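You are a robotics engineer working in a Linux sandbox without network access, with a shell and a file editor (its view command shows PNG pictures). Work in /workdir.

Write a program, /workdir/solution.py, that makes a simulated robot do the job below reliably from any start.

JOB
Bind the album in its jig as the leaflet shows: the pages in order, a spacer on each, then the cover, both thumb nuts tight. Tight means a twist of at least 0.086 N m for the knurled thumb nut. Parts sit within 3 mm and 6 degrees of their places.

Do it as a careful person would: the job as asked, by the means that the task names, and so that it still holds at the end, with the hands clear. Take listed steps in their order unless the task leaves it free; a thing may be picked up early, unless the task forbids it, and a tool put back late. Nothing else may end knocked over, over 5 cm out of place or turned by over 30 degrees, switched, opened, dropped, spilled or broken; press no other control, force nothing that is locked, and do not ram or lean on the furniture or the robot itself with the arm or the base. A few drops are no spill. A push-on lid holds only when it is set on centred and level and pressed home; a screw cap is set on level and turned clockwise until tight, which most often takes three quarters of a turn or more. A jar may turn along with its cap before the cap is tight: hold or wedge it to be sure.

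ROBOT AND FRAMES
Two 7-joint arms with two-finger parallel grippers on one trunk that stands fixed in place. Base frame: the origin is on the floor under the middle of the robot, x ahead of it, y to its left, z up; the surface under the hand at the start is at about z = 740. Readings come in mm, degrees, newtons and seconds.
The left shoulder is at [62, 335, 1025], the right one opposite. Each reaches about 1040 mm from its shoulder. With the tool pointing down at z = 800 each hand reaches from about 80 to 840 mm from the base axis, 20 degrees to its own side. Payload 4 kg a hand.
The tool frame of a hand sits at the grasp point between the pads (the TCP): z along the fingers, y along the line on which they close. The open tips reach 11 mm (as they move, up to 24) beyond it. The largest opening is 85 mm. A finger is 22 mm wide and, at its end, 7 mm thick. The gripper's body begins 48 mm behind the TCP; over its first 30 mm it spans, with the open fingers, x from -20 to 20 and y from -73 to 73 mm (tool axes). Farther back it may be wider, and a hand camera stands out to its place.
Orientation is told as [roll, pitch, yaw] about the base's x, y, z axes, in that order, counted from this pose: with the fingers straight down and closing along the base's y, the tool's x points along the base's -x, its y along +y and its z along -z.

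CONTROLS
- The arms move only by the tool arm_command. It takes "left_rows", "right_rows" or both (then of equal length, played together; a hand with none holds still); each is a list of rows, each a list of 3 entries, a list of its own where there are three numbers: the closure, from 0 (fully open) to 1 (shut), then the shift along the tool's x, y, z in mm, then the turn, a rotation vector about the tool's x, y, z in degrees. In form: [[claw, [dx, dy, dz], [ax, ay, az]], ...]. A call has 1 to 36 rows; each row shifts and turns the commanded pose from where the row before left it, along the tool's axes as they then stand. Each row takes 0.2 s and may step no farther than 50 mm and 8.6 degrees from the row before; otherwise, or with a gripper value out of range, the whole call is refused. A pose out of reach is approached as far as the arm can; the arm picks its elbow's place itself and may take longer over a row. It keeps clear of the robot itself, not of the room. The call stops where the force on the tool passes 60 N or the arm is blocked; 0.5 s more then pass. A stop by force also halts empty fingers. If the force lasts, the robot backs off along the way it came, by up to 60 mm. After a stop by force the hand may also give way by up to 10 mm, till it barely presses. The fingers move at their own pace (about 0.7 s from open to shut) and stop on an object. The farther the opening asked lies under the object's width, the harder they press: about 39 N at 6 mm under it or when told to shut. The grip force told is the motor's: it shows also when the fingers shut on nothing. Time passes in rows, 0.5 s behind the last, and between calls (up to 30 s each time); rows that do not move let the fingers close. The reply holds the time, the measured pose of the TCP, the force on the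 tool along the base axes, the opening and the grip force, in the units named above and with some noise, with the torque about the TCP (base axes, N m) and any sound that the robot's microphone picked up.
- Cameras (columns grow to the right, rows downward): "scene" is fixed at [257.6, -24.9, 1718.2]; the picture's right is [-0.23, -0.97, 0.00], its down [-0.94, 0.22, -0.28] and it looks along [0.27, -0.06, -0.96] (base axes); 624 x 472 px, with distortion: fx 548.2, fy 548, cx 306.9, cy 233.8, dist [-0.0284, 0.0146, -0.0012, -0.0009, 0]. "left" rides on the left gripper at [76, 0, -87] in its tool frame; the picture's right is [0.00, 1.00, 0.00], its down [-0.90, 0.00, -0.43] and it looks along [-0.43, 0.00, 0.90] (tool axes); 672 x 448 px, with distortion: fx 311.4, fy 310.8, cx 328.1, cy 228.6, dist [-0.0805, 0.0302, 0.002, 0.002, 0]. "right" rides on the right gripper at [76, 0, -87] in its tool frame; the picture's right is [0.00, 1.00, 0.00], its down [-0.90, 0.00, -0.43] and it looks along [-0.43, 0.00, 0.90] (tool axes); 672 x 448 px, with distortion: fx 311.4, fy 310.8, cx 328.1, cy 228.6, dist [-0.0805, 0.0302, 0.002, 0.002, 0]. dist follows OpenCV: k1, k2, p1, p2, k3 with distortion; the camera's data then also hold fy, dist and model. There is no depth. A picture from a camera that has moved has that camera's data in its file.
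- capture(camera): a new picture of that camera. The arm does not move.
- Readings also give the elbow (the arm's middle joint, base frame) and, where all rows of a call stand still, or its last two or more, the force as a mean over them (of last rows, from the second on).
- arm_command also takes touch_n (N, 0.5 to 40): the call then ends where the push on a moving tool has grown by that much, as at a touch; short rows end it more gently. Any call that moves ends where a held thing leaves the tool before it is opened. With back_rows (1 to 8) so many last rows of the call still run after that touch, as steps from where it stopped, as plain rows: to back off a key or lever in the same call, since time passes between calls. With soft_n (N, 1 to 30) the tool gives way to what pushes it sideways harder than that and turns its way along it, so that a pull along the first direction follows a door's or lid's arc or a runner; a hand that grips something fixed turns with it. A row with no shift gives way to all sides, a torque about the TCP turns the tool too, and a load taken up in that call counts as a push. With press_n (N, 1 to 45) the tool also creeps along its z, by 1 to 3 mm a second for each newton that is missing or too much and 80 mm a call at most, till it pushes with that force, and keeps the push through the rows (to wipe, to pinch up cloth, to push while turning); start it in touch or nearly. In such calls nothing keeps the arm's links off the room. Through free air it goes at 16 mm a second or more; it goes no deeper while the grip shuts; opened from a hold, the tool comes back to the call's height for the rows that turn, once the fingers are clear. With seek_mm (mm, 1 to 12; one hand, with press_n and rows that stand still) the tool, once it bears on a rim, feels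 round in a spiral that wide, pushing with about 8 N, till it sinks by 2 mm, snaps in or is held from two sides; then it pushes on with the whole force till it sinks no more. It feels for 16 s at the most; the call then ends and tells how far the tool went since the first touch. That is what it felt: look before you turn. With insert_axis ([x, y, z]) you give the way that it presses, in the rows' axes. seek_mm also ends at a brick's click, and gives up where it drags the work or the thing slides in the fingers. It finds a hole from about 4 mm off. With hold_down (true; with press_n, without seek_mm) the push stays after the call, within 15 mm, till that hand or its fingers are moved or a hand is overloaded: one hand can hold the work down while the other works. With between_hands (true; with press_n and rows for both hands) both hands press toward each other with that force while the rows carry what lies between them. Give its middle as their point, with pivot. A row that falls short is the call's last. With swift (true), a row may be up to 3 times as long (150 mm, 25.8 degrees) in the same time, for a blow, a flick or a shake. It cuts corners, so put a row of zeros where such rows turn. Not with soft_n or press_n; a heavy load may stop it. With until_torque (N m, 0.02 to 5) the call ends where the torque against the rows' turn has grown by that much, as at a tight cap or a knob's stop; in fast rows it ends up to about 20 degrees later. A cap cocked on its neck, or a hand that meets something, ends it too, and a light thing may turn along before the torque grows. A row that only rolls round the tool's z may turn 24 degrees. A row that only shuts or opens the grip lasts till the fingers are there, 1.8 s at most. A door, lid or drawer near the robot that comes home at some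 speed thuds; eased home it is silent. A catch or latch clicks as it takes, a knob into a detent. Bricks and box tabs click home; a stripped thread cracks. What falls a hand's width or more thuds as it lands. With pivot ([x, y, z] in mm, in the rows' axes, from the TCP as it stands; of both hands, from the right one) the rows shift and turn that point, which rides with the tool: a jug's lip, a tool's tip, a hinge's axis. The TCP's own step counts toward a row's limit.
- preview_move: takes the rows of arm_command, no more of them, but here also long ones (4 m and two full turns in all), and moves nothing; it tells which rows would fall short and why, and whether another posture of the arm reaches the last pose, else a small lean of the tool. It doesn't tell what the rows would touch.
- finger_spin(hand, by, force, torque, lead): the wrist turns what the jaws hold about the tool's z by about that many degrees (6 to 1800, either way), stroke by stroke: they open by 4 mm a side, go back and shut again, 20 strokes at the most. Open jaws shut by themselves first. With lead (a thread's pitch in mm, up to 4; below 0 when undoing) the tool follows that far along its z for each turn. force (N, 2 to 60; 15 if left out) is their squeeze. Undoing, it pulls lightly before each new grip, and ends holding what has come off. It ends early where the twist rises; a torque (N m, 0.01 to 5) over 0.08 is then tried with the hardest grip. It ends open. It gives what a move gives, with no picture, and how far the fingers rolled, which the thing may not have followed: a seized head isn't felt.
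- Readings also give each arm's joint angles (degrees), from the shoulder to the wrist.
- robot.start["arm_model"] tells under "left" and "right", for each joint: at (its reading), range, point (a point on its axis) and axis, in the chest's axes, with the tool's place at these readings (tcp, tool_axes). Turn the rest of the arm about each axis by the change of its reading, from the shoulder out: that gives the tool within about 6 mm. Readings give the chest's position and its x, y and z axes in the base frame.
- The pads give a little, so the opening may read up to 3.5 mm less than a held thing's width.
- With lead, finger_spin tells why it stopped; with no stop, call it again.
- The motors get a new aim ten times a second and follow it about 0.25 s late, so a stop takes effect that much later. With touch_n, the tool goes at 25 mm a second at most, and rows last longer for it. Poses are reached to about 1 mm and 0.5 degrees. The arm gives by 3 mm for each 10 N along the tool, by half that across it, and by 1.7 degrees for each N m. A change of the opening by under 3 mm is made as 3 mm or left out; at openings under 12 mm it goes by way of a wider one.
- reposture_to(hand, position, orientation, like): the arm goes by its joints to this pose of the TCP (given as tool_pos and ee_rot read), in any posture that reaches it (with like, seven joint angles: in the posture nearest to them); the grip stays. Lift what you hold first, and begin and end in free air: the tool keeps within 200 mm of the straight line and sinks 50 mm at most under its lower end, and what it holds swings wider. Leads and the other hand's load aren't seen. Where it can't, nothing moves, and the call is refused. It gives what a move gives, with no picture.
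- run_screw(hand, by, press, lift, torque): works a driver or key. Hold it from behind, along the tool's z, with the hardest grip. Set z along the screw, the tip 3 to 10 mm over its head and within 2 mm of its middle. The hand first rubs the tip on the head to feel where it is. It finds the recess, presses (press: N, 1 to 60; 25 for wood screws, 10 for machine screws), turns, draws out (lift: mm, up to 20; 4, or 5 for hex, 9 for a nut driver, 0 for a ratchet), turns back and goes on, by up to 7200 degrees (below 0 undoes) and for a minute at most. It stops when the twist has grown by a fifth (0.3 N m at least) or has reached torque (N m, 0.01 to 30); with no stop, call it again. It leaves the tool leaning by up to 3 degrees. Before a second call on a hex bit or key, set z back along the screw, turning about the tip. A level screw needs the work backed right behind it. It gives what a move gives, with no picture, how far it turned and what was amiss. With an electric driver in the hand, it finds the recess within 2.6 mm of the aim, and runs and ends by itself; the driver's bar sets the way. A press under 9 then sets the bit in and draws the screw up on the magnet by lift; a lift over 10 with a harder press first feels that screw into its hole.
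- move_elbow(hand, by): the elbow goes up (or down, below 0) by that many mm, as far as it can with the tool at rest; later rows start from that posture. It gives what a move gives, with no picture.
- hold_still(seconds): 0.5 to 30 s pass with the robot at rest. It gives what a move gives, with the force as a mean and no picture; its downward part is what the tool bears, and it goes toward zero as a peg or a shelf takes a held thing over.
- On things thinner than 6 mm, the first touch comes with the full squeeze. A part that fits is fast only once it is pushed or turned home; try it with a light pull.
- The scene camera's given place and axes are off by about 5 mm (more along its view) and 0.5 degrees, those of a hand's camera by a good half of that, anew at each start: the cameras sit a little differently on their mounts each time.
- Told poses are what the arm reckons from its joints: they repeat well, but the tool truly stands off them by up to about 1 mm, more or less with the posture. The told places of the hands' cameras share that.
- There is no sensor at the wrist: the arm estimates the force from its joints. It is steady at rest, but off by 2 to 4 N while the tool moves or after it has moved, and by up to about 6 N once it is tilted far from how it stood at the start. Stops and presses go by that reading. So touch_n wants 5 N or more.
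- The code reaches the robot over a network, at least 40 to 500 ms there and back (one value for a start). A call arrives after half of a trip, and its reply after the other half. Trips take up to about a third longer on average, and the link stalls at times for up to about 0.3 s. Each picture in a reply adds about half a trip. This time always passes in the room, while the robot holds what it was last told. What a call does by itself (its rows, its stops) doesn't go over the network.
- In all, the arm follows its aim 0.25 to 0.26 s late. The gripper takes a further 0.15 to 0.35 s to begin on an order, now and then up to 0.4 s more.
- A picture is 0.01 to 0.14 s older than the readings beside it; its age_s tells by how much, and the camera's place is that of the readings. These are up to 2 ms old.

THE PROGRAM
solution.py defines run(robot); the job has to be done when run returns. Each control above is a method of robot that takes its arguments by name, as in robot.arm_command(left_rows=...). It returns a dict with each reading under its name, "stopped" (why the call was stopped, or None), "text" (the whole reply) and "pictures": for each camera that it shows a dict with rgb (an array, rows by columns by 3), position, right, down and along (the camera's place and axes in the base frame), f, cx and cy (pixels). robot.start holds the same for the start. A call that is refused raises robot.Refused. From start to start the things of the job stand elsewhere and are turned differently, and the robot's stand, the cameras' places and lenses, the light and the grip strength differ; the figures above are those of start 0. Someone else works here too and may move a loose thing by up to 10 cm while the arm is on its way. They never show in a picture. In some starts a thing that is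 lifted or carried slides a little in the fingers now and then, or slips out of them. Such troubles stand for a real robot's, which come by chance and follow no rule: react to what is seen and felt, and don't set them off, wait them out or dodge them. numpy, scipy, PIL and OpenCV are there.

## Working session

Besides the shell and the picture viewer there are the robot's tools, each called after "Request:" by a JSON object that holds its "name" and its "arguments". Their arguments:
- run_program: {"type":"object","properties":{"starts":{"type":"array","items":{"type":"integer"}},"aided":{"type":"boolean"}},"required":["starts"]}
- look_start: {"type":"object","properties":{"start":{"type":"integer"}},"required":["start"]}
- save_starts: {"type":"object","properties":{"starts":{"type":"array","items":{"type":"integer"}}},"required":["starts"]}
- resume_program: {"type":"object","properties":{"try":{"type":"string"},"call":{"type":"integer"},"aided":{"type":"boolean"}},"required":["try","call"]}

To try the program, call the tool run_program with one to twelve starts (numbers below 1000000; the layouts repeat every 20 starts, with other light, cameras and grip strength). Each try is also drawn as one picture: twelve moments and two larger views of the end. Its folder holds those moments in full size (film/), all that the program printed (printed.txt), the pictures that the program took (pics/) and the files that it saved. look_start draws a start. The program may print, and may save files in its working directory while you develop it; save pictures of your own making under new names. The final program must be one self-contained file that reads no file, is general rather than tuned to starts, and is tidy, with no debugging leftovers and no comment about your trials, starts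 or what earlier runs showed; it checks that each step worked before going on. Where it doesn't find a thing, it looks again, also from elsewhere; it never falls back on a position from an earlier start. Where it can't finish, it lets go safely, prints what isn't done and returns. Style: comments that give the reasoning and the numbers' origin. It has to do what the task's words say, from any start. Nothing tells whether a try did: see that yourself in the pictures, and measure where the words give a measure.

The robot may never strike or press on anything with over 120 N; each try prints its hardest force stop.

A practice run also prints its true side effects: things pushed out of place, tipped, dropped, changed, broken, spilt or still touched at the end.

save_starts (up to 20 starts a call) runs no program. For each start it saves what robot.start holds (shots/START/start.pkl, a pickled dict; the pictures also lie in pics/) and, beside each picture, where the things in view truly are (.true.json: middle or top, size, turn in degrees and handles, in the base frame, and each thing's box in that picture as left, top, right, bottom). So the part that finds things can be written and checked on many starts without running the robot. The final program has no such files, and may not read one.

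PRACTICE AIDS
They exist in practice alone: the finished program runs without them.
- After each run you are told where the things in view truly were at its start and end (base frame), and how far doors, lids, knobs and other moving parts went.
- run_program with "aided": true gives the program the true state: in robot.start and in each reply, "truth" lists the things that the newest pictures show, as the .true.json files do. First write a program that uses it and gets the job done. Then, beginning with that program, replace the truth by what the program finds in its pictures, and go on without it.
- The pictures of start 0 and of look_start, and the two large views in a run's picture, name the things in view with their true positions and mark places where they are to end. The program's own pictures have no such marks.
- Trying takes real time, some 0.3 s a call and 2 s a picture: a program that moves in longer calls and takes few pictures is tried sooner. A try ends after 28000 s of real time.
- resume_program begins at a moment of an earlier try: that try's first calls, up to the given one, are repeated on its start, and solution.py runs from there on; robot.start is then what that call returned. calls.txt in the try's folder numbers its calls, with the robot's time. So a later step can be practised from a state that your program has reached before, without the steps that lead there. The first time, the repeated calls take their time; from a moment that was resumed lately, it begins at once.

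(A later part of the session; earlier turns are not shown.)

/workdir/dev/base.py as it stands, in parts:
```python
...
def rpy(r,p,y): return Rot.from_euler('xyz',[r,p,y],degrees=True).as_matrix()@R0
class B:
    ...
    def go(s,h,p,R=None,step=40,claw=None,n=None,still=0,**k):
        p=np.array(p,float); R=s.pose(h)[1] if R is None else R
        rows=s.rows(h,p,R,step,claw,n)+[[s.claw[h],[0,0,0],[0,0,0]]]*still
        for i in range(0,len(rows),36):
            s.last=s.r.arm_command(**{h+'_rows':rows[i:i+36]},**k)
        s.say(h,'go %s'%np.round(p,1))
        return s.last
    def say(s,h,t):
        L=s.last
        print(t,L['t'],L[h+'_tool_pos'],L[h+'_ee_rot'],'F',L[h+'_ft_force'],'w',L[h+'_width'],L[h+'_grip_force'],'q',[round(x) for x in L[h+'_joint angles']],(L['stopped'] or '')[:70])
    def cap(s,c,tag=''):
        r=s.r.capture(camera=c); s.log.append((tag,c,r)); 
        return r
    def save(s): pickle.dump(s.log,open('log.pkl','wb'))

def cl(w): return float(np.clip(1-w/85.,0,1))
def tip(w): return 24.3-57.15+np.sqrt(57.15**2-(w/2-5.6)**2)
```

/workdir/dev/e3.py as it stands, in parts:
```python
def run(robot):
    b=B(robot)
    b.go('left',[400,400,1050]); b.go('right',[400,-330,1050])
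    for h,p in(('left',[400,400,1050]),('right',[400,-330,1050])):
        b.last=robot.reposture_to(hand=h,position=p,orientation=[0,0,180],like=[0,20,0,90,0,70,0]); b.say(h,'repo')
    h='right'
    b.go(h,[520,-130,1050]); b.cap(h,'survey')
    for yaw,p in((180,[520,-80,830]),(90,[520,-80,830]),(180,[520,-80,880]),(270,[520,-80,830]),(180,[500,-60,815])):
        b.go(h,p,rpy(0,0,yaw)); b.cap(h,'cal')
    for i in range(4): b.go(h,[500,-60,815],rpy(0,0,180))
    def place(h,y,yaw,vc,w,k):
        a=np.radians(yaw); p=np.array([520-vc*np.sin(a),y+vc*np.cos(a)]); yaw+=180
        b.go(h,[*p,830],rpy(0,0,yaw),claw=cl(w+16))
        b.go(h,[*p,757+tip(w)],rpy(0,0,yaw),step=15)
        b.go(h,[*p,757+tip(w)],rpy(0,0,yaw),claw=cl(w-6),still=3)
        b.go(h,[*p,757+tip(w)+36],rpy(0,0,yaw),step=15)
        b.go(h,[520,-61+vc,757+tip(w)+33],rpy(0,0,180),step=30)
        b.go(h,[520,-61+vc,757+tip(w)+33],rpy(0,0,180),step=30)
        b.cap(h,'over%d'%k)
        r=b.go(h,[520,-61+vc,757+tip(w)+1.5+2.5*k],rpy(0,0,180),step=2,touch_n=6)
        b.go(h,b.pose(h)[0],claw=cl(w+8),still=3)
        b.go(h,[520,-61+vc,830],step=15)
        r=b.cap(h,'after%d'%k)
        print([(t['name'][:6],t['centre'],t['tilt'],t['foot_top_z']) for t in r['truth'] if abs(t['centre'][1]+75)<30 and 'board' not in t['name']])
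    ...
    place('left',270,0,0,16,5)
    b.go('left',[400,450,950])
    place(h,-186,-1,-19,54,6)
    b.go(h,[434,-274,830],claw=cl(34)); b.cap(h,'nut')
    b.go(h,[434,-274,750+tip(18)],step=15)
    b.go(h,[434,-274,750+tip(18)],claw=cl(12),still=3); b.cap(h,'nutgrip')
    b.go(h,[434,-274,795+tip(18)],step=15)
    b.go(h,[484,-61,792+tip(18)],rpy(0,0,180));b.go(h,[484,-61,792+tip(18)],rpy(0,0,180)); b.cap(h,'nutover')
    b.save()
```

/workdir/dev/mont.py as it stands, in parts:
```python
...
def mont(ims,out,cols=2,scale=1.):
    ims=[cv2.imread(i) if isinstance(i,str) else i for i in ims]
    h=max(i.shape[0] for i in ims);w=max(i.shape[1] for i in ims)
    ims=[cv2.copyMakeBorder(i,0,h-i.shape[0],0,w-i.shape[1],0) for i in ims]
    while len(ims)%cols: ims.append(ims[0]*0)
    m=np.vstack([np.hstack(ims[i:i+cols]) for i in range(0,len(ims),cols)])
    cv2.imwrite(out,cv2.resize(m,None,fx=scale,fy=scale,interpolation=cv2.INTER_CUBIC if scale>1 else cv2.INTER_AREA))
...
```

View /tmp/a.png

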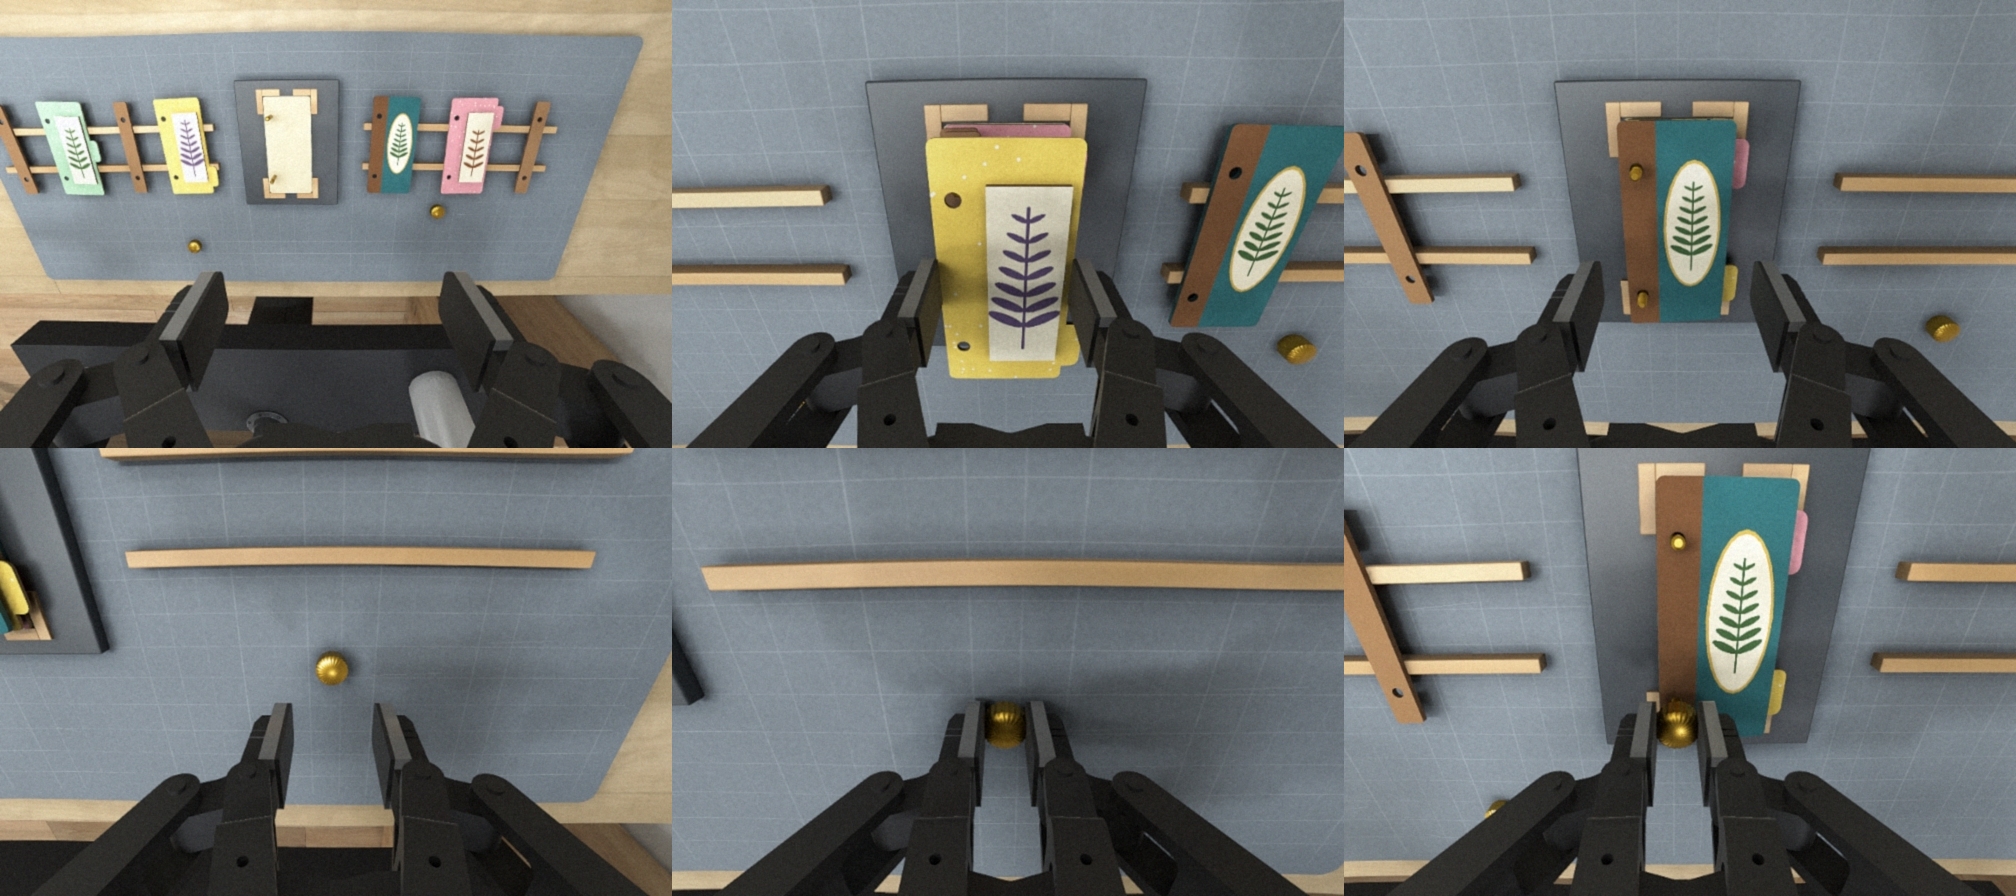

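```bash
cd /workdir; cut -c1-260 runs/005_start0/printed.txt | sed 's/^go //; s/F \[[^]]*\]//' | sed -n '66,77p'; grep -n . runs/005_start0/calls.txt | awk '{print $2,$4}' | tr '\n' ';' | cut -c1-100; ls runs/005_start0/film; cat > /tmp/t.py <<'E'
import sys; sys.path.insert(0,'dev')
from cam import *; from mont import mont
L=pickle.load(open('runs/005_start0/log.pkl','rb'))
for l in L:
    if l[0] in('after2','after3','over5','after5','after4'): print(l[0],[(t['name'][:6],t['centre'],t['yaw'],t['tilt']) for t in l[2]['truth'] if t['centre'][1]>0])
D={l[0]:l[2]['pictures'][l[1]]['rgb'][...,::-1] for l in L}
mont([D[k] for k in ('over5','after5')],'/tmp/a.png',2,1)
E
python3 /tmp/t.py
```

```text
[ 400. -400.  950.] 129.2 [401.2, -400.7, 950.1] [-0.1, 0.3, -179.9]  w 61.9 0.1 q [-17, 12, -6, 112, 1, 56, 11] 
[450. 270. 900.] 131.4 [450.6, 269.9, 899.8] [0.1, -0.3, 180.0]  w 85.3 0.1 q [3, 22, -7, 108, 3, 50, -12] 
[520. 270. 830.] 133.1 [519.3, 270.4, 830.2] [0.3, 0.1, -180.0]  w 32.4 0.1 q [3, 36, -6, 100, 4, 44, -11] 
[520.  270.  781.2] 134.6 [519.9, 270.2, 781.2] [-0.2, 0.1, -179.9]  w 32.4 0.1 q [4, 41, -4, 102, 5, 37, -12] 
[520.  270.  781.2] 136.0 [520.7, 269.8, 782.2] [0.0, 0.2, -180.0]  w 15.8 31.9 q [4, 41, -5, 102, 5, 37, -12] 
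[520.  270.  817.2] 137.2 [519.8, 270.4, 817.0] [0.0, -0.4, -180.0]  w 15.8 32.8 q [4, 38, -5, 100, 4, 43, -11] 
[520.  -61.  814.2] 139.1 [518.7, 76.8, 815.5] [-0.3, 0.1, -180.0]  w 6.5 0.0 q [27, 43, -3, 88, 3, 49, -32] stopped in row 8 (left hand): the held thing left the tool; the comman
[520.  -61.  814.2] 140.8 [520.2, -61.6, 813.8] [-0.1, -0.1, -179.8]  w 9.4 0.0 q [39, 52, -2, 68, 2, 60, -42] 
[520.  -61.  795.2] 143.6 [520.1, -60.3, 795.7] [0.1, -0.1, -179.9]  w 9.4 0.0 q [39, 54, -2, 69, 2, 58, -42] 
[520.1 -60.3 795.7] 145.4 [520.2, -60.3, 795.9] [0.1, -0.1, 179.7]  w 24.5 0.1 q [39, 54, -2, 69, 2, 58, -41] 
[520. -61. 830.] 146.7 [520.2, -60.8, 829.7] [0.1, 0.0, 179.6]  w 24.5 0.0 q [39, 51, -2, 67, 2, 62, -41] 
[('pink a', [520.0, -84.0, 762.0], 0, [760.0, 765.0]), ('spacer', [519.0, -61.0, 766.0], 0, [765.0, 768.0]), ('yellow', [520.0, -85.0, 769.0], 5, [764.0, 774.0]), ('spacer', [521.0, -61.0, 763.0], 0, [762.0, 765.0]), ('back c', [520.0, -80.0, 771.0], 0, [757.0
3.1 arm_command;4.5 arm_command;13.5 reposture_to;22.9 reposture_to;24.8 arm_command;24.9 capture;27
00_0s.png
01_23s.png
02_42s.png
03_53s.png
04_64s.png
05_76s.png
06_95s.png
07_108s.png
08_123s.png
09_139s.png
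10_164s.png
11_177s.png
after2 [('spacer', [520.0, 117.0, 759.0], -90.0, 0), ('green ', [520.0, 191.0, 760.0], -92.0, 0), ('spacer', [520.0, 270.0, 759.0], -90.0, 0), ('yellow', [520.0, 44.0, 760.0], -89.0, 0), ('knurle', [380.0, 63.0, 754.0], 29.0, 0)]
after3 [('green ', [520.0, 191.0, 760.0], -92.0, 0), ('spacer', [520.0, 270.0, 759.0], -90.0, 0), ('yellow', [520.0, 44.0, 760.0], -89.0, 0), ('knurle', [380.0, 63.0, 754.0], 29.0, 0)]
after4 [('green ', [520.0, 191.0, 760.0], -92.0, 0), ('spacer', [520.0, 270.0, 759.0], -90.0, 0), ('knurle', [380.0, 63.0, 754.0], 29.0, 0)]
over5 [('green ', [520.0, 191.0, 760.0], -92.0, 0), ('spacer', [518.0, 93.0, 759.0], 90.0, 180), ('knurle', [380.0, 63.0, 754.0], 29.0, 0)]
after5 [('green ', [520.0, 191.0, 760.0], -92.0, 0), ('spacer', [518.0, 93.0, 759.0], 90.0, 180), ('knurle', [380.0, 63.0, 754.0], 29.0, 0)]
```

View /workdir/runs/005_start0/film.png

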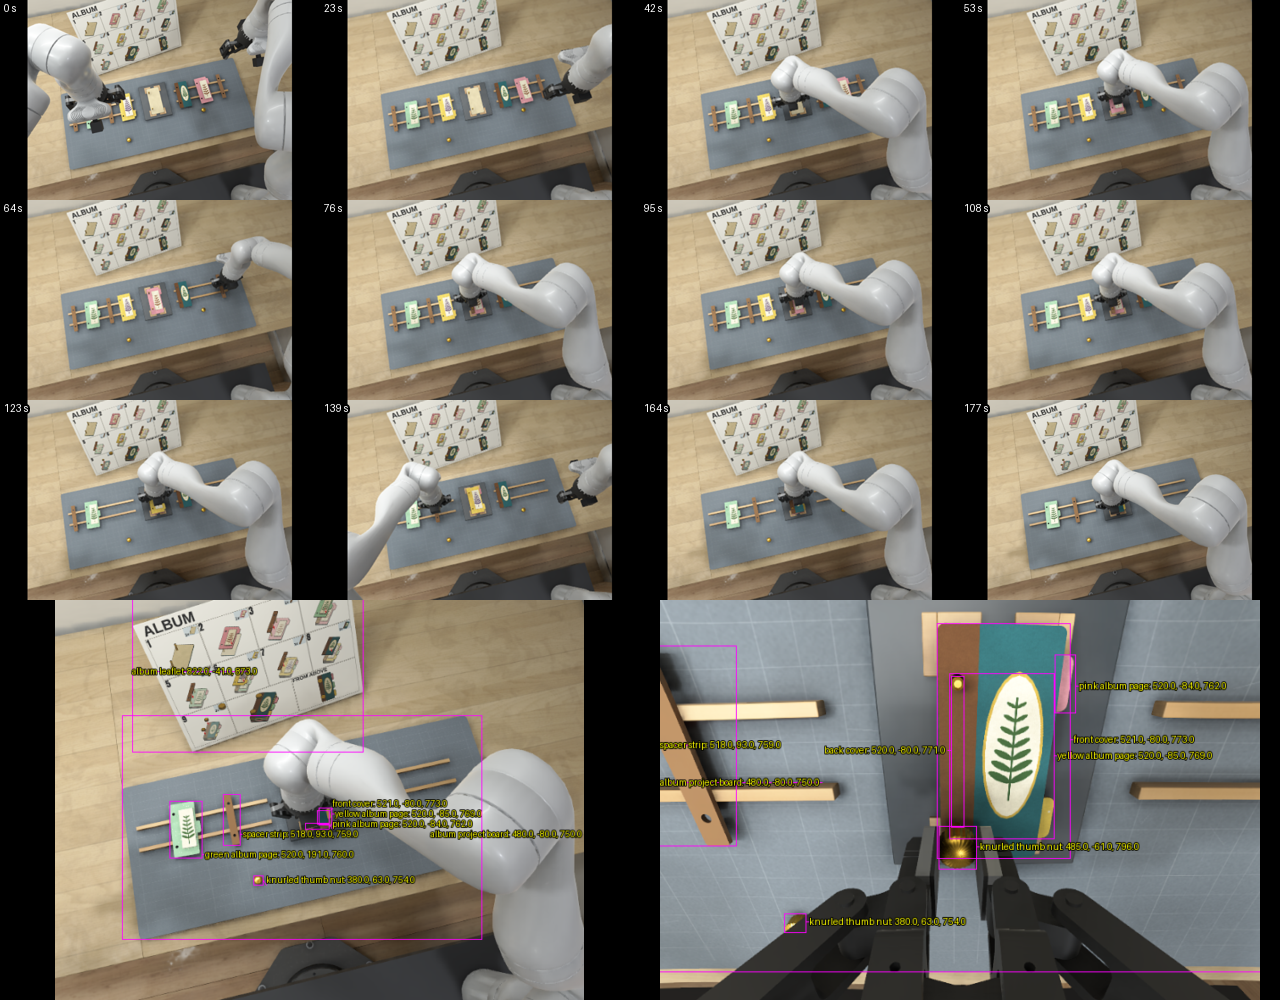

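```bash
cd /workdir; python3 - <<'E'
s=open('dev/e3.py').read()
s=s.replace("    for i in range(4): b.go(h,[500,-60,815],rpy(0,0,180))\n","")
s=s.replace("757+tip(w)],rpy(0,0,yaw),step=15)","754+tip(w)],rpy(0,0,yaw),step=15)\n        if k==2: b.cap(h,'pre2')")
s=s.replace("b.go(h,[*p,757+tip(w)],rpy(0,0,yaw),claw=cl(w-6),still=3)","b.go(h,[*p,754+tip(w)],rpy(0,0,yaw),claw=cl(w-(14 if k==2 else 6)),still=3); b.cap(h,'grip%d'%k)")
s=s.replace("757+tip(w)+1.5+2.5*k","754+tip(w)+1.5+2.5*k").replace("757+tip(w)+33","754+tip(w)+34")
s=s.replace("    b.save()","""    pickle.dump(b.log,open('log.pkl','wb'))""")
open('dev/e4.py','w').write(s)
E
cat dev/base.py dev/e4.py > solution.py
```

```text
(no output)
```

Request:
{"name": "run_program", "arguments": {"starts": [20], "aided": true}}

```text
start 20: the program ran to its end; ended at 194 s after 114 calls; force stops 0; side effects: album nut is still touched; picture: runs/006_start20/film.png
truly, at the start (base frame, mm): pink album page middle [520.0, -302.0, 760.0], turned -88.0 degrees; spacer strip middle [520.0, 117.0, 759.0], turned -90.0 degrees; green album page middle [520.0, 191.0, 760.0], turned -92.0 degrees; spacer strip middle [520.0, 270.0, 759.0], turned -90.0 degrees; yellow album page middle [520.0, 44.0, 760.0], turned -89.0 degrees; spacer strip middle [520.0, -378.0, 759.0], turned -90.0 degrees; front cover middle [520.0, -205.0, 759.0], turned -91.0 degrees; knurled thumb nut middle [380.0, 63.0, 754.0], turned 29.0 degrees; knurled thumb nut middle [434.0, -274.0, 754.0], turned 7.0 degrees; back cover middle [520.0, -80.0, 771.0], turned -90.0 degrees; album project board middle [480.0, -80.0, 750.0], turned -90.0 degrees
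truly, at the end (base frame, mm): pink album page middle [520.0, -85.0, 762.0], turned -90.0 degrees; green album page middle [521.0, -85.0, 767.0], turned -90.0 degrees; spacer strip middle [521.0, -61.0, 773.0], turned -90.0 degrees; yellow album page middle [521.0, -85.0, 772.0], turned -90.0 degrees; front cover middle [520.0, -80.0, 776.0], turned -90.0 degrees; knurled thumb nut middle [380.0, 63.0, 754.0], turned 29.0 degrees; knurled thumb nut middle [484.0, -61.0, 796.0], turned 7.0 degrees; back cover middle [520.0, -80.0, 771.0], turned -90.0 degrees; album project board middle [480.0, -80.0, 750.0], turned -90.0 degrees; album leaflet middle [822.0, -41.0, 873.0], turned -82.0 degrees
 24.1 0.1 q [-16, 14, 4, 110, -1, 56, 21] 
go [ 519.7 -205.   830. ] 168.5 [519.4, -204.6, 829.4] [0.2, -0.2, 179.0] F [1.0, 1.2, -0.1] w 70.0 0.0 q [12, 37, -5, 97, 4, 46, -20] 
go [ 519.7 -205.   774.1] 170.1 [519.4, -205.6, 774.5] [-0.1, 0.1, 179.0] F [-0.2, 1.1, -0.6] w 70.0 0.1 q [12, 43, -4, 100, 5, 37, -20] 
go [ 519.7 -205.   774.1] 172.2 [520.7, -205.2, 774.7] [0.0, 0.1, 179.0] F [-0.3, 1.2, -0.2] w 53.9 21.0 q [12, 43, -4, 100, 5, 38, -20] 
go [ 519.7 -205.   813.1] 174.0 [519.9, -204.6, 813.0] [-0.1, 0.1, 179.0] F [-1.5, 3.1, -0.3] w 53.9 20.1 q [12, 39, -5, 98, 4, 43, -20] 
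go [520.  -80.  808.1] 175.7 [519.5, -79.9, 807.0] [0.1, 0.0, 179.9] F [-0.4, 1.3, -0.8] w 53.9 20.1 q [26, 44, -4, 88, 4, 48, -32] 
go [520.  -80.  808.1] 176.8 [520.1, -79.9, 808.6] [0.0, 0.0, 179.9] F [-0.8, 1.1, -0.3] w 53.9 20.6 q [26, 44, -4, 88, 4, 48, -31] 
go [520.  -80.  790.6] 179.7 [520.1, -79.6, 792.5] [-0.2, -0.1, -180.0] F [-1.1, 0.9, 2.3] w 53.9 20.0 q [26, 45, -4, 89, 4, 46, -31] 
go [520.1 -79.6 792.5] 181.4 [519.8, -80.1, 790.9] [0.1, 0.0, -179.5] F [-0.2, 1.2, 0.5] w 61.9 0.0 q [26, 46, -4, 89, 4, 46, -31] 
go [520. -80. 830.] 182.8 [519.7, -80.1, 829.1] [0.1, 0.0, -179.5] F [0.6, 2.2, -1.0] w 61.9 0.1 q [26, 42, -4, 87, 4, 51, -31] 
[('pink a', [520.0, -85.0, 762.0], 0, [760.0, 765.0]), ('spacer', [520.0, -62.0, 768.0], 0, [767.0, 770.0]), ('green ', [521.0, -85.0, 767.0], 0, [765.0, 770.0]), ('spacer', [521.0, -61.0, 773.0], 0, [772.0, 775.0]), ('yellow', [521.0, -85.0, 772.0], 0, [770.0, 775.0]), ('spacer', [521.0, -61.0, 763.0], 0, [762.0, 765.0]), ('front ', [520.0, -80.0, 776.0], 0, [775.0, 778.0]), ('back c', [520.0, -80.0, 771.0], 0, [757.0, 786.0])]
go [ 434. -274.  830.] 185.1 [433.2, -273.5, 830.9] [-0.1, 0.1, -179.5] F [-0.1, 2.2, -0.1] w 33.9 0.1 q [4, 28, -5, 117, 4, 35, -12] 
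go [ 434.  -274.   774.2] 187.0 [433.9, -274.5, 773.0] [0.1, -0.1, -179.6] F [-0.6, 0.7, 0.2] w 33.9 0.0 q [6, 36, -4, 119, 5, 25, -13] 
go [ 434.  -274.   774.2] 189.0 [433.9, -274.2, 774.4] [0.1, 0.0, -179.5] F [0.1, 0.5, -0.1] w 17.8 28.2 q [6, 36, -4, 119, 5, 26, -13] 
go [ 434.  -274.   819.2] 190.8 [434.8, -274.3, 819.5] [0.1, 0.0, -179.6] F [0.1, 1.8, -0.2] w 17.8 28.7 q [5, 30, -5, 117, 4, 33, -12] 
go [484.  -61.  816.2] 192.9 [484.5, -60.8, 816.9] [-0.4, 0.0, 179.8] F [-0.4, 1.0, 0.1] w 17.8 28.9 q [30, 41, -4, 93, 3, 46, -35] 
go [484.  -61.  816.2] 193.9 [483.6, -61.3, 816.0] [0.1, 0.1, 179.9] F [-0.4, 0.7, -0.4] w 17.8 28.9 q [30, 41, -4, 93, 4, 46, -35]
```

```bash
cd /workdir; cut -c1-200 runs/006_start20/printed.txt | sed 's/^go //; s/F \[[^]]*\]//; s/q \[[^]]*\]//' | sed -n '30,40p'; grep -c "left the tool" runs/006_start20/printed.txt; cat > /tmp/t.py <<'E'
import sys; sys.path.insert(0,'dev')
from cam import *; from mont import mont
L=pickle.load(open('runs/006_start20/log.pkl','rb'))
D={l[0]:l[2]['pictures'][l[1]]['rgb'][60:420,130:540,::-1] for l in L}
mont([D[k] for k in ('pre2','grip2','over2','after2')],'/tmp/a.png',4,1)
E
python3 /tmp/t.py
cat > dev/e5.py <<'E'
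def run(robot):
    b=B(robot); h='right'; b.claw[h]=cl(12)
    def nut(r): print([(t['name'][:6],t['centre'],t['yaw'],t['tilt'],t['foot_top_z']) for t in r['truth'] if 'nut' in t['name'] or 'front' in t['name']])
    r=b.go(h,[484,-61,800],rpy(0,0,180),step=1,touch_n=5); nut(b.cap(h,'touch'))
    for i in range(8):
        r=b.last=robot.finger_spin(hand=h,by=360,force=15,torque=0.12,lead=0.8); b.say(h,'spin'); print([l for l in r['text'].split('\n') if not l.startswith(('left','right','chest','t:'))], r[h+'_moment'])
        nut(b.cap(h,'spin%d'%i))
    b.save()
E
cat dev/base.py dev/e5.py > solution.py
```

```text
[('pink a', [520.0, -85.0, 762.0], 0, [760.0, 765.0]), ('spacer', [520.0, -60.0, 763.0], 0, [762.0, 765.0]), ('back c', [520.0, -80.0, 771.0], 0, [757.0, 786.0])]
[ 300.  500. 1050.] 83.3 [299.8, 499.9, 1049.7] [0.1, 0.1, 179.9]  w 85.0 0.0  
[519.2 191.  830. ] 85.4 [518.8, 190.5, 830.0] [0.3, -0.2, 177.7]  w 78.0 0.0  
[519.2 191.  772.3] 87.1 [520.3, 190.7, 772.9] [-0.2, 0.2, 178.2]  w 78.0 0.0  
[519.2 191.  772.3] 89.0 [519.0, 191.5, 772.2] [-0.2, 0.2, 178.2]  w 61.9 34.3  
[519.2 191.  811.3] 90.7 [518.7, 191.2, 810.8] [0.1, -0.3, 177.7]  w 61.9 33.8  
[520.  -84.  806.3] 93.5 [519.9, -83.9, 806.8] [0.0, 0.2, 179.8]  w 61.9 34.8  
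[520.  -84.  806.3] 94.4 [520.4, -84.0, 806.6] [0.1, 0.2, -179.7]  w 61.9 34.4  
[520.  -84.  778.8] 96.8 [520.5, -83.2, 798.4] [0.1, 0.2, -179.7]  w 61.9 34.9  stopped in row 7 (right hand): the force on the tool changed by as muc
[520.5 -83.2 798.4] 98.7 [520.5, -83.3, 798.5] [-0.4, -0.1, -179.7]  w 70.7 0.2  
[520. -84. 830.] 100.0 [519.9, -84.3, 830.2] [-0.4, 0.0, -179.7]  w 70.7 0.1  
0
```

View /tmp/a.png

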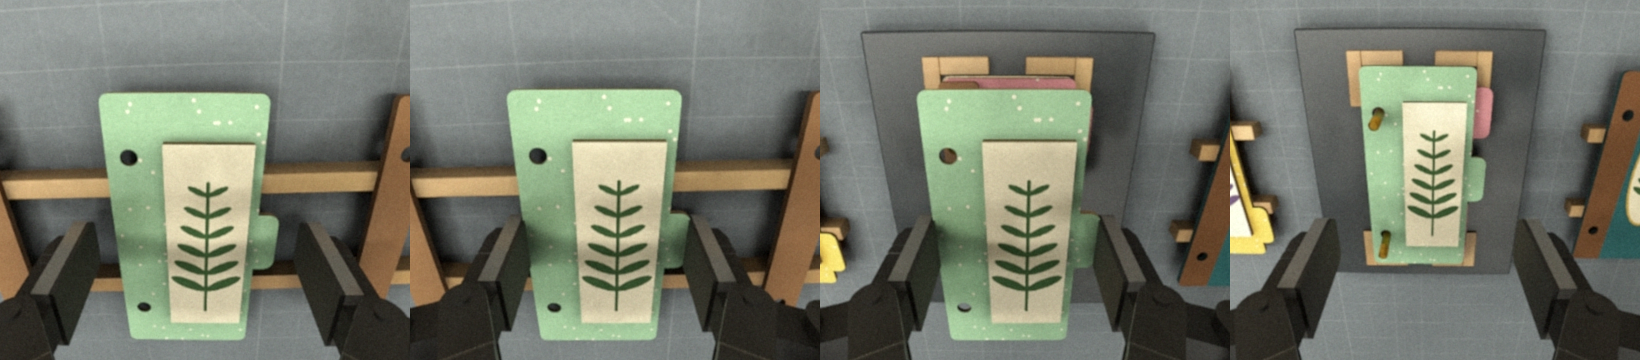

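Request:
{"name": "resume_program", "arguments": {"try": "006_start20", "call": 113, "aided": true}}

```text
start 20: the program ran to its end; ended at 420 s after 18 calls; force stops 0; side effects: none; picture: runs/007_start20/film.png
truly, at the start (base frame, mm): pink album page middle [520.0, -302.0, 760.0], turned -88.0 degrees; spacer strip middle [520.0, 117.0, 759.0], turned -90.0 degrees; green album page middle [520.0, 191.0, 760.0], turned -92.0 degrees; spacer strip middle [520.0, 270.0, 759.0], turned -90.0 degrees; yellow album page middle [520.0, 44.0, 760.0], turned -89.0 degrees; spacer strip middle [520.0, -378.0, 759.0], turned -90.0 degrees; front cover middle [520.0, -205.0, 759.0], turned -91.0 degrees; knurled thumb nut middle [380.0, 63.0, 754.0], turned 29.0 degrees; knurled thumb nut middle [434.0, -274.0, 754.0], turned 7.0 degrees; back cover middle [520.0, -80.0, 771.0], turned -90.0 degrees; album project board middle [480.0, -80.0, 750.0], turned -90.0 degrees
truly, at the end (base frame, mm): pink album page middle [519.0, -85.0, 764.0], turned -89.0 degrees; spacer strip middle [519.0, -61.0, 769.0], turned -89.0 degrees; green album page middle [521.0, -84.0, 769.0], turned -89.0 degrees; spacer strip middle [520.0, -61.0, 774.0], turned -89.0 degrees; yellow album page middle [520.0, -84.0, 774.0], turned -89.0 degrees; spacer strip middle [520.0, -61.0, 764.0], turned -89.0 degrees; front cover middle [519.0, -79.0, 778.0], turned -89.0 degrees; knurled thumb nut middle [380.0, 63.0, 754.0], turned 29.0 degrees; knurled thumb nut middle [484.0, -61.0, 784.0], turned -20.0 degrees; back cover middle [520.0, -80.0, 773.0], turned -89.0 degrees; album project board middle [480.0, -80.0, 750.0], turned -90.0 degrees;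 album leaflet middle [822.0, -41.0, 873.0], turned -82.0 degrees
.0, 778.0]), ('knurle', [380.0, 63.0, 754.0], 29.0, 0, [748.0, 760.0]), ('knurle', [484.0, -61.0, 787.0], 10.0, 0, [781.0, 793.0])]
spin 294.7 [484.3, -60.6, 806.3] [0.0, -1.4, 180.0] F [0.7, 1.7, -0.8] w 27.3 0.2 q [32, 42, 0, 92, -1, 47, -31] 
['fingers rolled: 360.0', 'strokes: 4'] [-0.32, 0.18, -0.01]
[('front ', [519.0, -79.0, 776.0], -91.0, 0, [775.0, 778.0]), ('knurle', [380.0, 63.0, 754.0], 29.0, 0, [748.0, 760.0]), ('knurle', [484.0, -60.0, 786.0], 21.0, 0, [780.0, 792.0])]
spin 327.5 [483.8, -61.2, 806.1] [-0.2, -1.5, 179.8] F [0.6, 0.9, -1.1] w 26.2 0.0 q [32, 42, 0, 92, -2, 47, -31] 
['fingers rolled: 360.0', 'strokes: 4'] [-0.14, 0.14, 0.06]
[('front ', [519.0, -80.0, 776.0], -90.0, 0, [775.0, 778.0]), ('knurle', [380.0, 63.0, 754.0], 29.0, 0, [748.0, 760.0]), ('knurle', [484.0, -61.0, 785.0], 22.0, 0, [779.0, 791.0])]
spin 360.5 [483.8, -60.0, 805.7] [-0.3, -1.9, 179.6] F [-0.3, 0.8, 0.5] w 26.2 0.1 q [32, 43, 0, 92, -2, 47, -31] 
['fingers rolled: 360.0', 'strokes: 4'] [-0.31, -0.18, 0.07]
[('front ', [519.0, -79.0, 776.0], -90.0, 0, [775.0, 778.0]), ('knurle', [380.0, 63.0, 754.0], 29.0, 0, [748.0, 760.0]), ('knurle', [483.0, -60.0, 785.0], 21.0, 0, [779.0, 791.0])]
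spin 392.7 [484.5, -60.4, 805.9] [-0.5, -1.9, 179.7] F [-0.8, 1.3, 0.2] w 26.2 0.1 q [32, 43, 0, 92, -2, 47, -30] 
['fingers rolled: 360.0', 'strokes: 4'] [-0.23, -0.11, 0.19]
[('front ', [519.0, -80.0, 778.0], -91.0, 3, [775.0, 781.0]), ('knurle', [380.0, 63.0, 754.0], 29.0, 0, [748.0, 760.0]), ('knurle', [484.0, -60.0, 784.0], 22.0, 3, [778.0, 791.0])]
spin 407.4 [484.7, -60.7, 806.4] [-0.4, -1.7, -168.3] F [0.7, 2.1, -1.2] w 26.2 0.0 q [30, 43, -3, 91, 1, 47, -21] the twist at the wrist rose to the torque asked for
['fingers rolled: 41.0', 'strokes: 2', 'stopped: the twist at the wrist rose to the torque asked for'] [-0.28, 0.16, 0.16]
[('front ', [519.0, -79.0, 778.0], -89.0, 3, [775.0, 781.0]), ('knurle', [380.0, 63.0, 754.0], 29.0, 0, [748.0, 760.0]), ('knurle', [484.0, -60.0, 784.0], -11.0, 3, [778.0, 791.0])]
spin 419.6 [485.6, -61.7, 806.6] [-0.1, -1.8, -178.1] F [-0.2, 1.8, -0.6] w 26.2 0.0 q [32, 43, 0, 91, -1, 48, -29] the twist at the wrist rose to the torque asked for
['fingers rolled: 2.0', 'strokes: 2', 'stopped: the twist at the wrist rose to the torque asked for'] [-0.4, 0.1, 0.13]
[('front ', [519.0, -79.0, 778.0], -89.0, 3, [775.0, 781.0]), ('knurle', [380.0, 63.0, 754.0], 29.0, 0, [748.0, 760.0]), ('knurle', [484.0, -61.0, 784.0], -20.0, 3, [777.0, 791.0])]
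```

```bash
cd /workdir; cut -c1-220 runs/007_start20/printed.txt | sed "s/('knurle', \[380[^)]*), //" | head -12; cat > /tmp/t.py <<'E'
import sys; sys.path.insert(0,'dev')
from cam import *; from mont import mont
L=pickle.load(open('runs/007_start20/log.pkl','rb'))
D={l[0]:l[2]['pictures'][l[1]]['rgb'][0:360,170:500,::-1] for l in L}
mont([D[k] for k in ('touch','spin0','spin4','spin5','spin7')],'/tmp/a.png',5,1.1)
E
python3 /tmp/t.py
```

```text
go [484. -61. 800.] 197.2 [483.5, -61.2, 808.8] [0.1, 0.1, 179.8] F [0.1, 1.3, 0.4] w 17.8 28.7 q [30, 42, -4, 93, 4, 45, -35] stopped in row 13 (right hand): the force on the tool changed by as mu
[('front ', [519.0, -80.0, 776.0], -90.0, 0, [775.0, 778.0]), ('knurle', [484.0, -61.0, 789.0], 7.0, 0, [783.0, 795.0])]
spin 229.4 [484.2, -61.0, 807.7] [0.1, -0.5, -179.9] F [0.2, 1.4, 0.8] w 28.0 0.1 q [31, 42, -2, 93, 1, 46, -33] 
['fingers rolled: 360.0', 'strokes: 4'] [-0.27, 0.11, 0.16]
[('front ', [519.0, -80.0, 776.0], -90.0, 0, [775.0, 778.0]), ('knurle', [484.0, -61.0, 788.0], 8.0, 0, [782.0, 794.0])]
spin 262.2 [483.7, -60.8, 806.9] [-0.2, -0.9, -179.8] F [0.0, 0.3, -0.5] w 28.0 0.0 q [32, 42, -1, 92, 0, 46, -32] 
['fingers rolled: 360.0', 'strokes: 4'] [-0.2, 0.19, 0.19]
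[('front ', [519.0, -79.0, 776.0], -90.0, 0, [775.0, 778.0]), ('knurle', [484.0, -61.0, 787.0], 10.0, 0, [781.0, 793.0])]
spin 294.7 [484.3, -60.6, 806.3] [0.0, -1.4, 180.0] F [0.7, 1.7, -0.8] w 27.3 0.2 q [32, 42, 0, 92, -1, 47, -31] 
['fingers rolled: 360.0', 'strokes: 4'] [-0.32, 0.18, -0.01]
[('front ', [519.0, -79.0, 776.0], -91.0, 0, [775.0, 778.0]), ('knurle', [484.0, -60.0, 786.0], 21.0, 0, [780.0, 792.0])]
spin 327.5 [483.8, -61.2, 806.1] [-0.2, -1.5, 179.8] F [0.6, 0.9, -1.1] w 26.2 0.0 q [32, 42, 0, 92, -2, 47, -31] 
```

View /tmp/a.png

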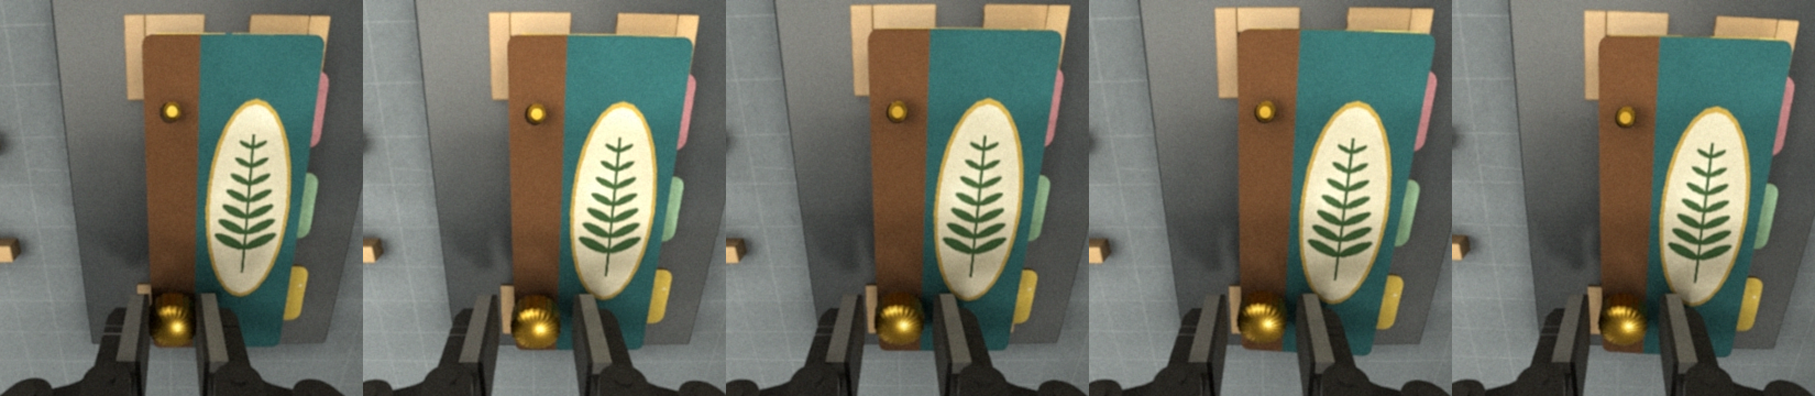

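```bash
cd /workdir; cat > dev/e5.py <<'E'
def run(robot):
    b=B(robot); h='right'; b.claw[h]=cl(12)
    def nut(r): print('   ',[(t['name'][:4],t['centre'],t['yaw'],t['tilt'],t['foot_top_z']) for t in r['truth'] if ('nut' in t['name'] or 'back' in t['name']) and t['centre'][0]>400])
    def roll(a,n,w,dz=0,**k):
        r=b.last=robot.arm_command(right_rows=[[cl(w),[0,0,dz/n],[0,0,a/n]]]*n,**k); b.claw[h]=cl(w)
        print('roll',a,r['t'],r[h+'_tool_pos'],r[h+'_ee_rot'],r[h+'_ft_force'],r[h+'_moment'],r[h+'_width'],r[h+'_grip_force'],round(r[h+'_joint angles'][6]),(r['stopped'] or '')[:90],[l for l in r['text'].split('\n') if not l.startswith(('left','right','chest','t:'))]); return r
    r=b.go(h,[484,-61,800],rpy(0,0,180),step=1,touch_n=5)
    z=r[h+'_tool_pos'][2]
    r=roll(90,6,12,.2,until_torque=.1); z-=.2
    for i in range(14):
        roll(0,1,28)
        y=r[h+'_ee_rot'][2]%360
        roll(-(330-y),10,28)
        b.go(h,[484,-61,z],rpy(0,0,330))
        roll(0,1,14)
        r=roll(240,12,14,.53,until_torque=.1); z-=.53
        if i%3==0 or r['stopped']: nut(b.cap(h,'s%d'%i))
        if r['stopped']: break
    for i in range(12):
        roll(4,2,5); nut(b.cap(h,'t%d'%i))
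    b.save()
E
cat dev/base.py dev/e5.py > solution.py
```

```text
(no output)
```

Request:
{"name": "resume_program", "arguments": {"try": "006_start20", "call": 113, "aided": true}}

```text
start 20: the program ran to its end; ended at 238 s after 38 calls; force stops 0; side effects: album nut is still touched; picture: runs/008_start20/film.png
truly, at the start (base frame, mm): pink album page middle [520.0, -302.0, 760.0], turned -88.0 degrees; spacer strip middle [520.0, 117.0, 759.0], turned -90.0 degrees; green album page middle [520.0, 191.0, 760.0], turned -92.0 degrees; spacer strip middle [520.0, 270.0, 759.0], turned -90.0 degrees; yellow album page middle [520.0, 44.0, 760.0], turned -89.0 degrees; spacer strip middle [520.0, -378.0, 759.0], turned -90.0 degrees; front cover middle [520.0, -205.0, 759.0], turned -91.0 degrees; knurled thumb nut middle [380.0, 63.0, 754.0], turned 29.0 degrees; knurled thumb nut middle [434.0, -274.0, 754.0], turned 7.0 degrees; back cover middle [520.0, -80.0, 771.0], turned -90.0 degrees; album project board middle [480.0, -80.0, 750.0], turned -90.0 degrees
truly, at the end (base frame, mm): spacer strip middle [519.0, -61.0, 768.0], turned -90.0 degrees; green album page middle [521.0, -84.0, 767.0], turned -90.0 degrees; spacer strip middle [520.0, -61.0, 773.0], turned -90.0 degrees; yellow album page middle [520.0, -84.0, 772.0], turned -89.0 degrees; spacer strip middle [520.0, -60.0, 763.0], turned -89.0 degrees; front cover middle [519.0, -79.0, 776.0], turned -89.0 degrees; knurled thumb nut middle [380.0, 63.0, 754.0], turned 29.0 degrees; knurled thumb nut middle [484.0, -61.0, 788.0], turned -10.0 degrees; back cover middle [520.0, -80.0, 771.0], turned -90.0 degrees; album project board middle [480.0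, -80.0, 750.0], turned -90.0 degrees; album leaflet middle [822.0, -41.0, 873.0], turned -82.0 degrees
[-0.5, 0.0, -111.5] [-0.3, 1.0, 0.2] [-0.11, 0.02, 0.12] 18.5 34.9 31  []
    [('knur', [484.0, -61.0, 788.0], 30.0, 0, [782.0, 794.0]), ('back', [520.0, -80.0, 771.0], -90.0, 0, [757.0, 786.0])]
roll 4 224.1 [483.8, -61.0, 808.0] [-0.6, 0.0, -115.4] [0.3, 0.8, -0.2] [-0.1, -0.03, 0.11] 18.5 34.6 28  []
    [('knur', [483.0, -61.0, 788.0], 26.0, 0, [782.0, 794.0]), ('back', [520.0, -80.0, 771.0], -90.0, 0, [757.0, 786.0])]
roll 4 225.5 [483.8, -61.0, 808.0] [-0.5, 0.0, -119.5] [-0.2, 2.1, 0.0] [-0.21, 0.11, 0.13] 18.5 34.6 25  []
    [('knur', [484.0, -61.0, 788.0], 22.0, 0, [782.0, 794.0]), ('back', [520.0, -80.0, 771.0], -90.0, 0, [757.0, 786.0])]
roll 4 227.1 [483.8, -61.0, 808.0] [-0.5, 0.0, -123.6] [0.1, 1.0, 0.7] [-0.29, -0.05, 0.08] 18.5 34.5 22  []
    [('knur', [483.0, -61.0, 788.0], 18.0, 0, [782.0, 794.0]), ('back', [520.0, -80.0, 771.0], -90.0, 0, [757.0, 786.0])]
roll 4 228.6 [483.8, -61.0, 807.9] [-0.5, 0.0, -127.6] [-0.4, 1.9, 0.2] [-0.43, -0.15, 0.12] 18.5 35.3 18  []
    [('knur', [484.0, -61.0, 788.0], 14.0, 0, [782.0, 794.0]), ('back', [520.0, -80.0, 771.0], -90.0, 0, [757.0, 786.0])]
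roll 4 230.0 [483.8, -61.1, 807.9] [-0.5, 0.0, -131.7] [-0.1, 1.1, -0.1] [-0.25, 0.02, 0.12] 18.5 34.7 15  []
    [('knur', [484.0, -61.0, 788.0], 10.0, 0, [782.0, 794.0]), ('back', [520.0, -80.0, 771.0], -90.0, 0, [757.0, 786.0])]
roll 4 231.5 [483.8, -61.0, 807.9] [-0.5, 0.0, -135.4] [0.8, 0.7, 0.5] [-0.2, 0.13, 0.25] 18.5 34.7 12  []
    [('knur', [484.0, -61.0, 788.0], 6.0, 0, [782.0, 794.0]), ('back', [520.0, -80.0, 771.0], -90.0, 0, [757.0, 786.0])]
roll 4 233.0 [483.8, -61.1, 807.9] [-0.6, 0.0, -139.5] [0.8, 1.7, 0.7] [-0.24, 0.14, 0.21] 18.5 34.7 9  []
    [('knur', [484.0, -61.0, 788.0], 2.0, 0, [782.0, 794.0]), ('back', [520.0, -80.0, 771.0], -90.0, 0, [757.0, 786.0])]
roll 4 234.6 [483.8, -61.1, 807.9] [-0.5, 0.0, -143.4] [0.3, 0.1, 0.4] [-0.14, 0.11, 0.07] 18.5 35.5 6  []
    [('knur', [484.0, -61.0, 788.0], -2.0, 0, [782.0, 794.0]), ('back', [520.0, -80.0, 771.0], -90.0, 0, [757.0, 786.0])]
roll 4 236.0 [483.8, -61.1, 807.9] [-0.6, 0.0, -147.6] [-0.3, 0.8, -1.1] [-0.21, 0.11, 0.17] 18.5 34.6 2  []
    [('knur', [484.0, -61.0, 788.0], -6.0, 0, [782.0, 794.0]), ('back', [520.0, -80.0, 771.0], -90.0, 0, [757.0, 786.0])]
roll 4 237.5 [483.8, -61.1, 807.9] [-0.5, 0.0, -151.4] [0.0, 0.9, -0.2] [-0.21, 0.02, 0.05] 18.5 34.6 0  []
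    [('knur', [484.0, -61.0, 788.0], -10.0, 0, [782.0, 794.0]), ('back', [520.0, -80.0, 771.0], -90.0, 0, [757.0, 786.0])]
```

```bash
cd /workdir; cut -c1-250 runs/008_start20/printed.txt | head -19
```

```text
go [484. -61. 800.] 197.2 [483.5, -61.2, 808.8] [0.1, 0.1, 179.8] F [0.1, 1.3, 0.4] w 17.8 28.7 q [30, 42, -4, 93, 4, 45, -35] stopped in row 13 (right hand): the force on the tool changed by as mu
roll 90 198.4 [483.2, -61.3, 808.8] [0.1, -0.3, 163.1] [-0.7, 2.5, 0.3] [-0.29, -0.1, 0.19] 17.8 28.9 -47 stopped in row 3 (right hand): the torque grew by the amount asked; the commanded pose is  ['stopped in row 3 (right hand): the torque grew by t
roll 0 199.7 [483.2, -61.3, 808.7] [0.2, -0.3, 163.0] [-0.9, 2.2, 0.8] [-0.29, -0.11, 0.14] 28.0 0.1 -47  []
roll -166.9 202.8 [483.4, -61.6, 809.2] [-0.2, 0.2, -29.8] [-0.2, 1.3, -0.2] [-0.24, 0.11, 0.16] 28.3 0.1 78  []
go [484.  -61.  808.6] 203.8 [484.0, -60.4, 807.8] [0.1, 0.0, -30.1] F [-0.9, 0.7, -0.8] w 28.0 0.1 q [2, 56, -56, 92, 52, 61, 77] 
roll 0 205.4 [484.4, -60.8, 807.9] [0.2, -0.1, -30.1] [-0.4, 0.6, -0.5] [-0.21, 0.0, 0.18] 17.1 20.6 77  []
roll 240 209.2 [483.6, -60.4, 808.3] [0.1, -0.1, 89.8] [-0.3, 2.0, 0.9] [-0.39, -0.06, 0.1] 17.1 20.4 -81  []
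    [('knur', [484.0, -62.0, 789.0], 111.0, 0, [783.0, 795.0]), ('back', [520.0, -80.0, 772.0], -90.0, 0, [757.0, 787.0])]
roll 0 210.9 [483.9, -60.8, 808.1] [0.0, -0.1, 89.7] [-0.4, 1.9, 0.7] [-0.36, -0.03, 0.16] 28.3 0.1 -81  []
roll -240.2 214.8 [484.1, -61.2, 808.0] [0.1, -0.1, -30.2] [-0.3, 2.0, -2.1] [-0.29, 0.0, 0.0] 28.3 0.1 77  []
go [484.  -61.  808.1] 215.8 [483.9, -61.1, 808.0] [0.0, -0.1, -29.8] F [0.0, 1.9, -2.1] w 28.3 0.1 q [2, 56, -56, 92, 52, 61, 77] 
roll 0 217.1 [483.8, -61.1, 807.8] [0.0, -0.1, -29.8] [-0.2, 2.0, -2.0] [-0.29, -0.01, 0.05] 18.5 21.0 77  []
roll 240 219.0 [483.6, -61.0, 808.1] [-0.4, 0.0, -103.4] [0.6, 0.6, -0.8] [-0.14, 0.06, 0.17] 18.5 19.8 37 stopped in row 5 (right hand): the torque grew by the amount asked; the commanded pose is  ['stopped in row 5 (right hand): the torque grew by 
    [('knur', [483.0, -61.0, 788.0], 38.0, 0, [782.0, 794.0]), ('back', [520.0, -80.0, 771.0], -89.0, 0, [757.0, 786.0])]
roll 4 221.0 [483.7, -60.9, 808.0] [-0.6, 0.0, -107.4] [-0.2, 0.6, -0.3] [-0.12, -0.04, 0.2] 18.5 35.5 34  []
    [('knur', [483.0, -61.0, 788.0], 34.0, 0, [782.0, 794.0]), ('back', [520.0, -80.0, 771.0], -90.0, 0, [757.0, 786.0])]
roll 4 222.4 [483.8, -60.9, 808.0] [-0.5, 0.0, -111.5] [-0.3, 1.0, 0.2] [-0.11, 0.02, 0.12] 18.5 34.9 31  []
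    [('knur', [484.0, -61.0, 788.0], 30.0, 0, [782.0, 794.0]), ('back', [520.0, -80.0, 771.0], -90.0, 0, [757.0, 786.0])]
roll 4 224.1 [483.8, -61.0, 808.0] [-0.6, 0.0, -115.4] [0.3, 0.8, -0.2] [-0.1, -0.03, 0.11] 18.5 34.6 28  []
```

```bash
cd /workdir; cat > dev/e5.py <<'E'
def run(robot):
    b=B(robot); h='right'; b.claw[h]=cl(12)
    def nut(r): print('   ',[(t['name'][:4],t['centre'],t['yaw'],t['tilt'],t['foot_top_z']) for t in r['truth'] if ('nut' in t['name'] or 'back' in t['name']) and t['centre'][0]>400])
    def roll(a,n,w,dz=0,say=True,**k):
        r=b.last=robot.arm_command(right_rows=[[cl(w),[0,0,dz/n],[0,0,a/n]]]*n,**k); b.claw[h]=cl(w)
        if say: print('roll',a,r[h+'_tool_pos'],r[h+'_ee_rot'],r[h+'_ft_force'],r[h+'_moment'][2],r[h+'_width'],r[h+'_grip_force'],(r['stopped'] or '')[:50],[l for l in r['text'].split('\n') if not l.startswith(('left','right','chest','t:'))],end='')
        return r
    b.say=lambda *a:None
    r=b.go(h,[484,-61,800],rpy(0,0,180),step=1,touch_n=5)
    z=r[h+'_tool_pos'][2]
    r=roll(80,6,12,.2); z-=.2
    for i in range(11):
        roll(0,1,28,say=0)
        y=r[h+'_ee_rot'][2]%360
        roll(-(330-y),10,28,say=0)
        b.go(h,[484,-61,z],rpy(0,0,330))
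        roll(0,1,14,say=0)
        if i==10: break
        r=roll(240,12,14,.53); z-=.53
        nut(b.cap(h,'s%d'%i))
    for i in range(24):
        roll(10,2,14); nut(b.cap(h,'t%d'%i))
    b.save()
E
cat dev/base.py dev/e5.py > solution.py
```

```text
(no output)
```

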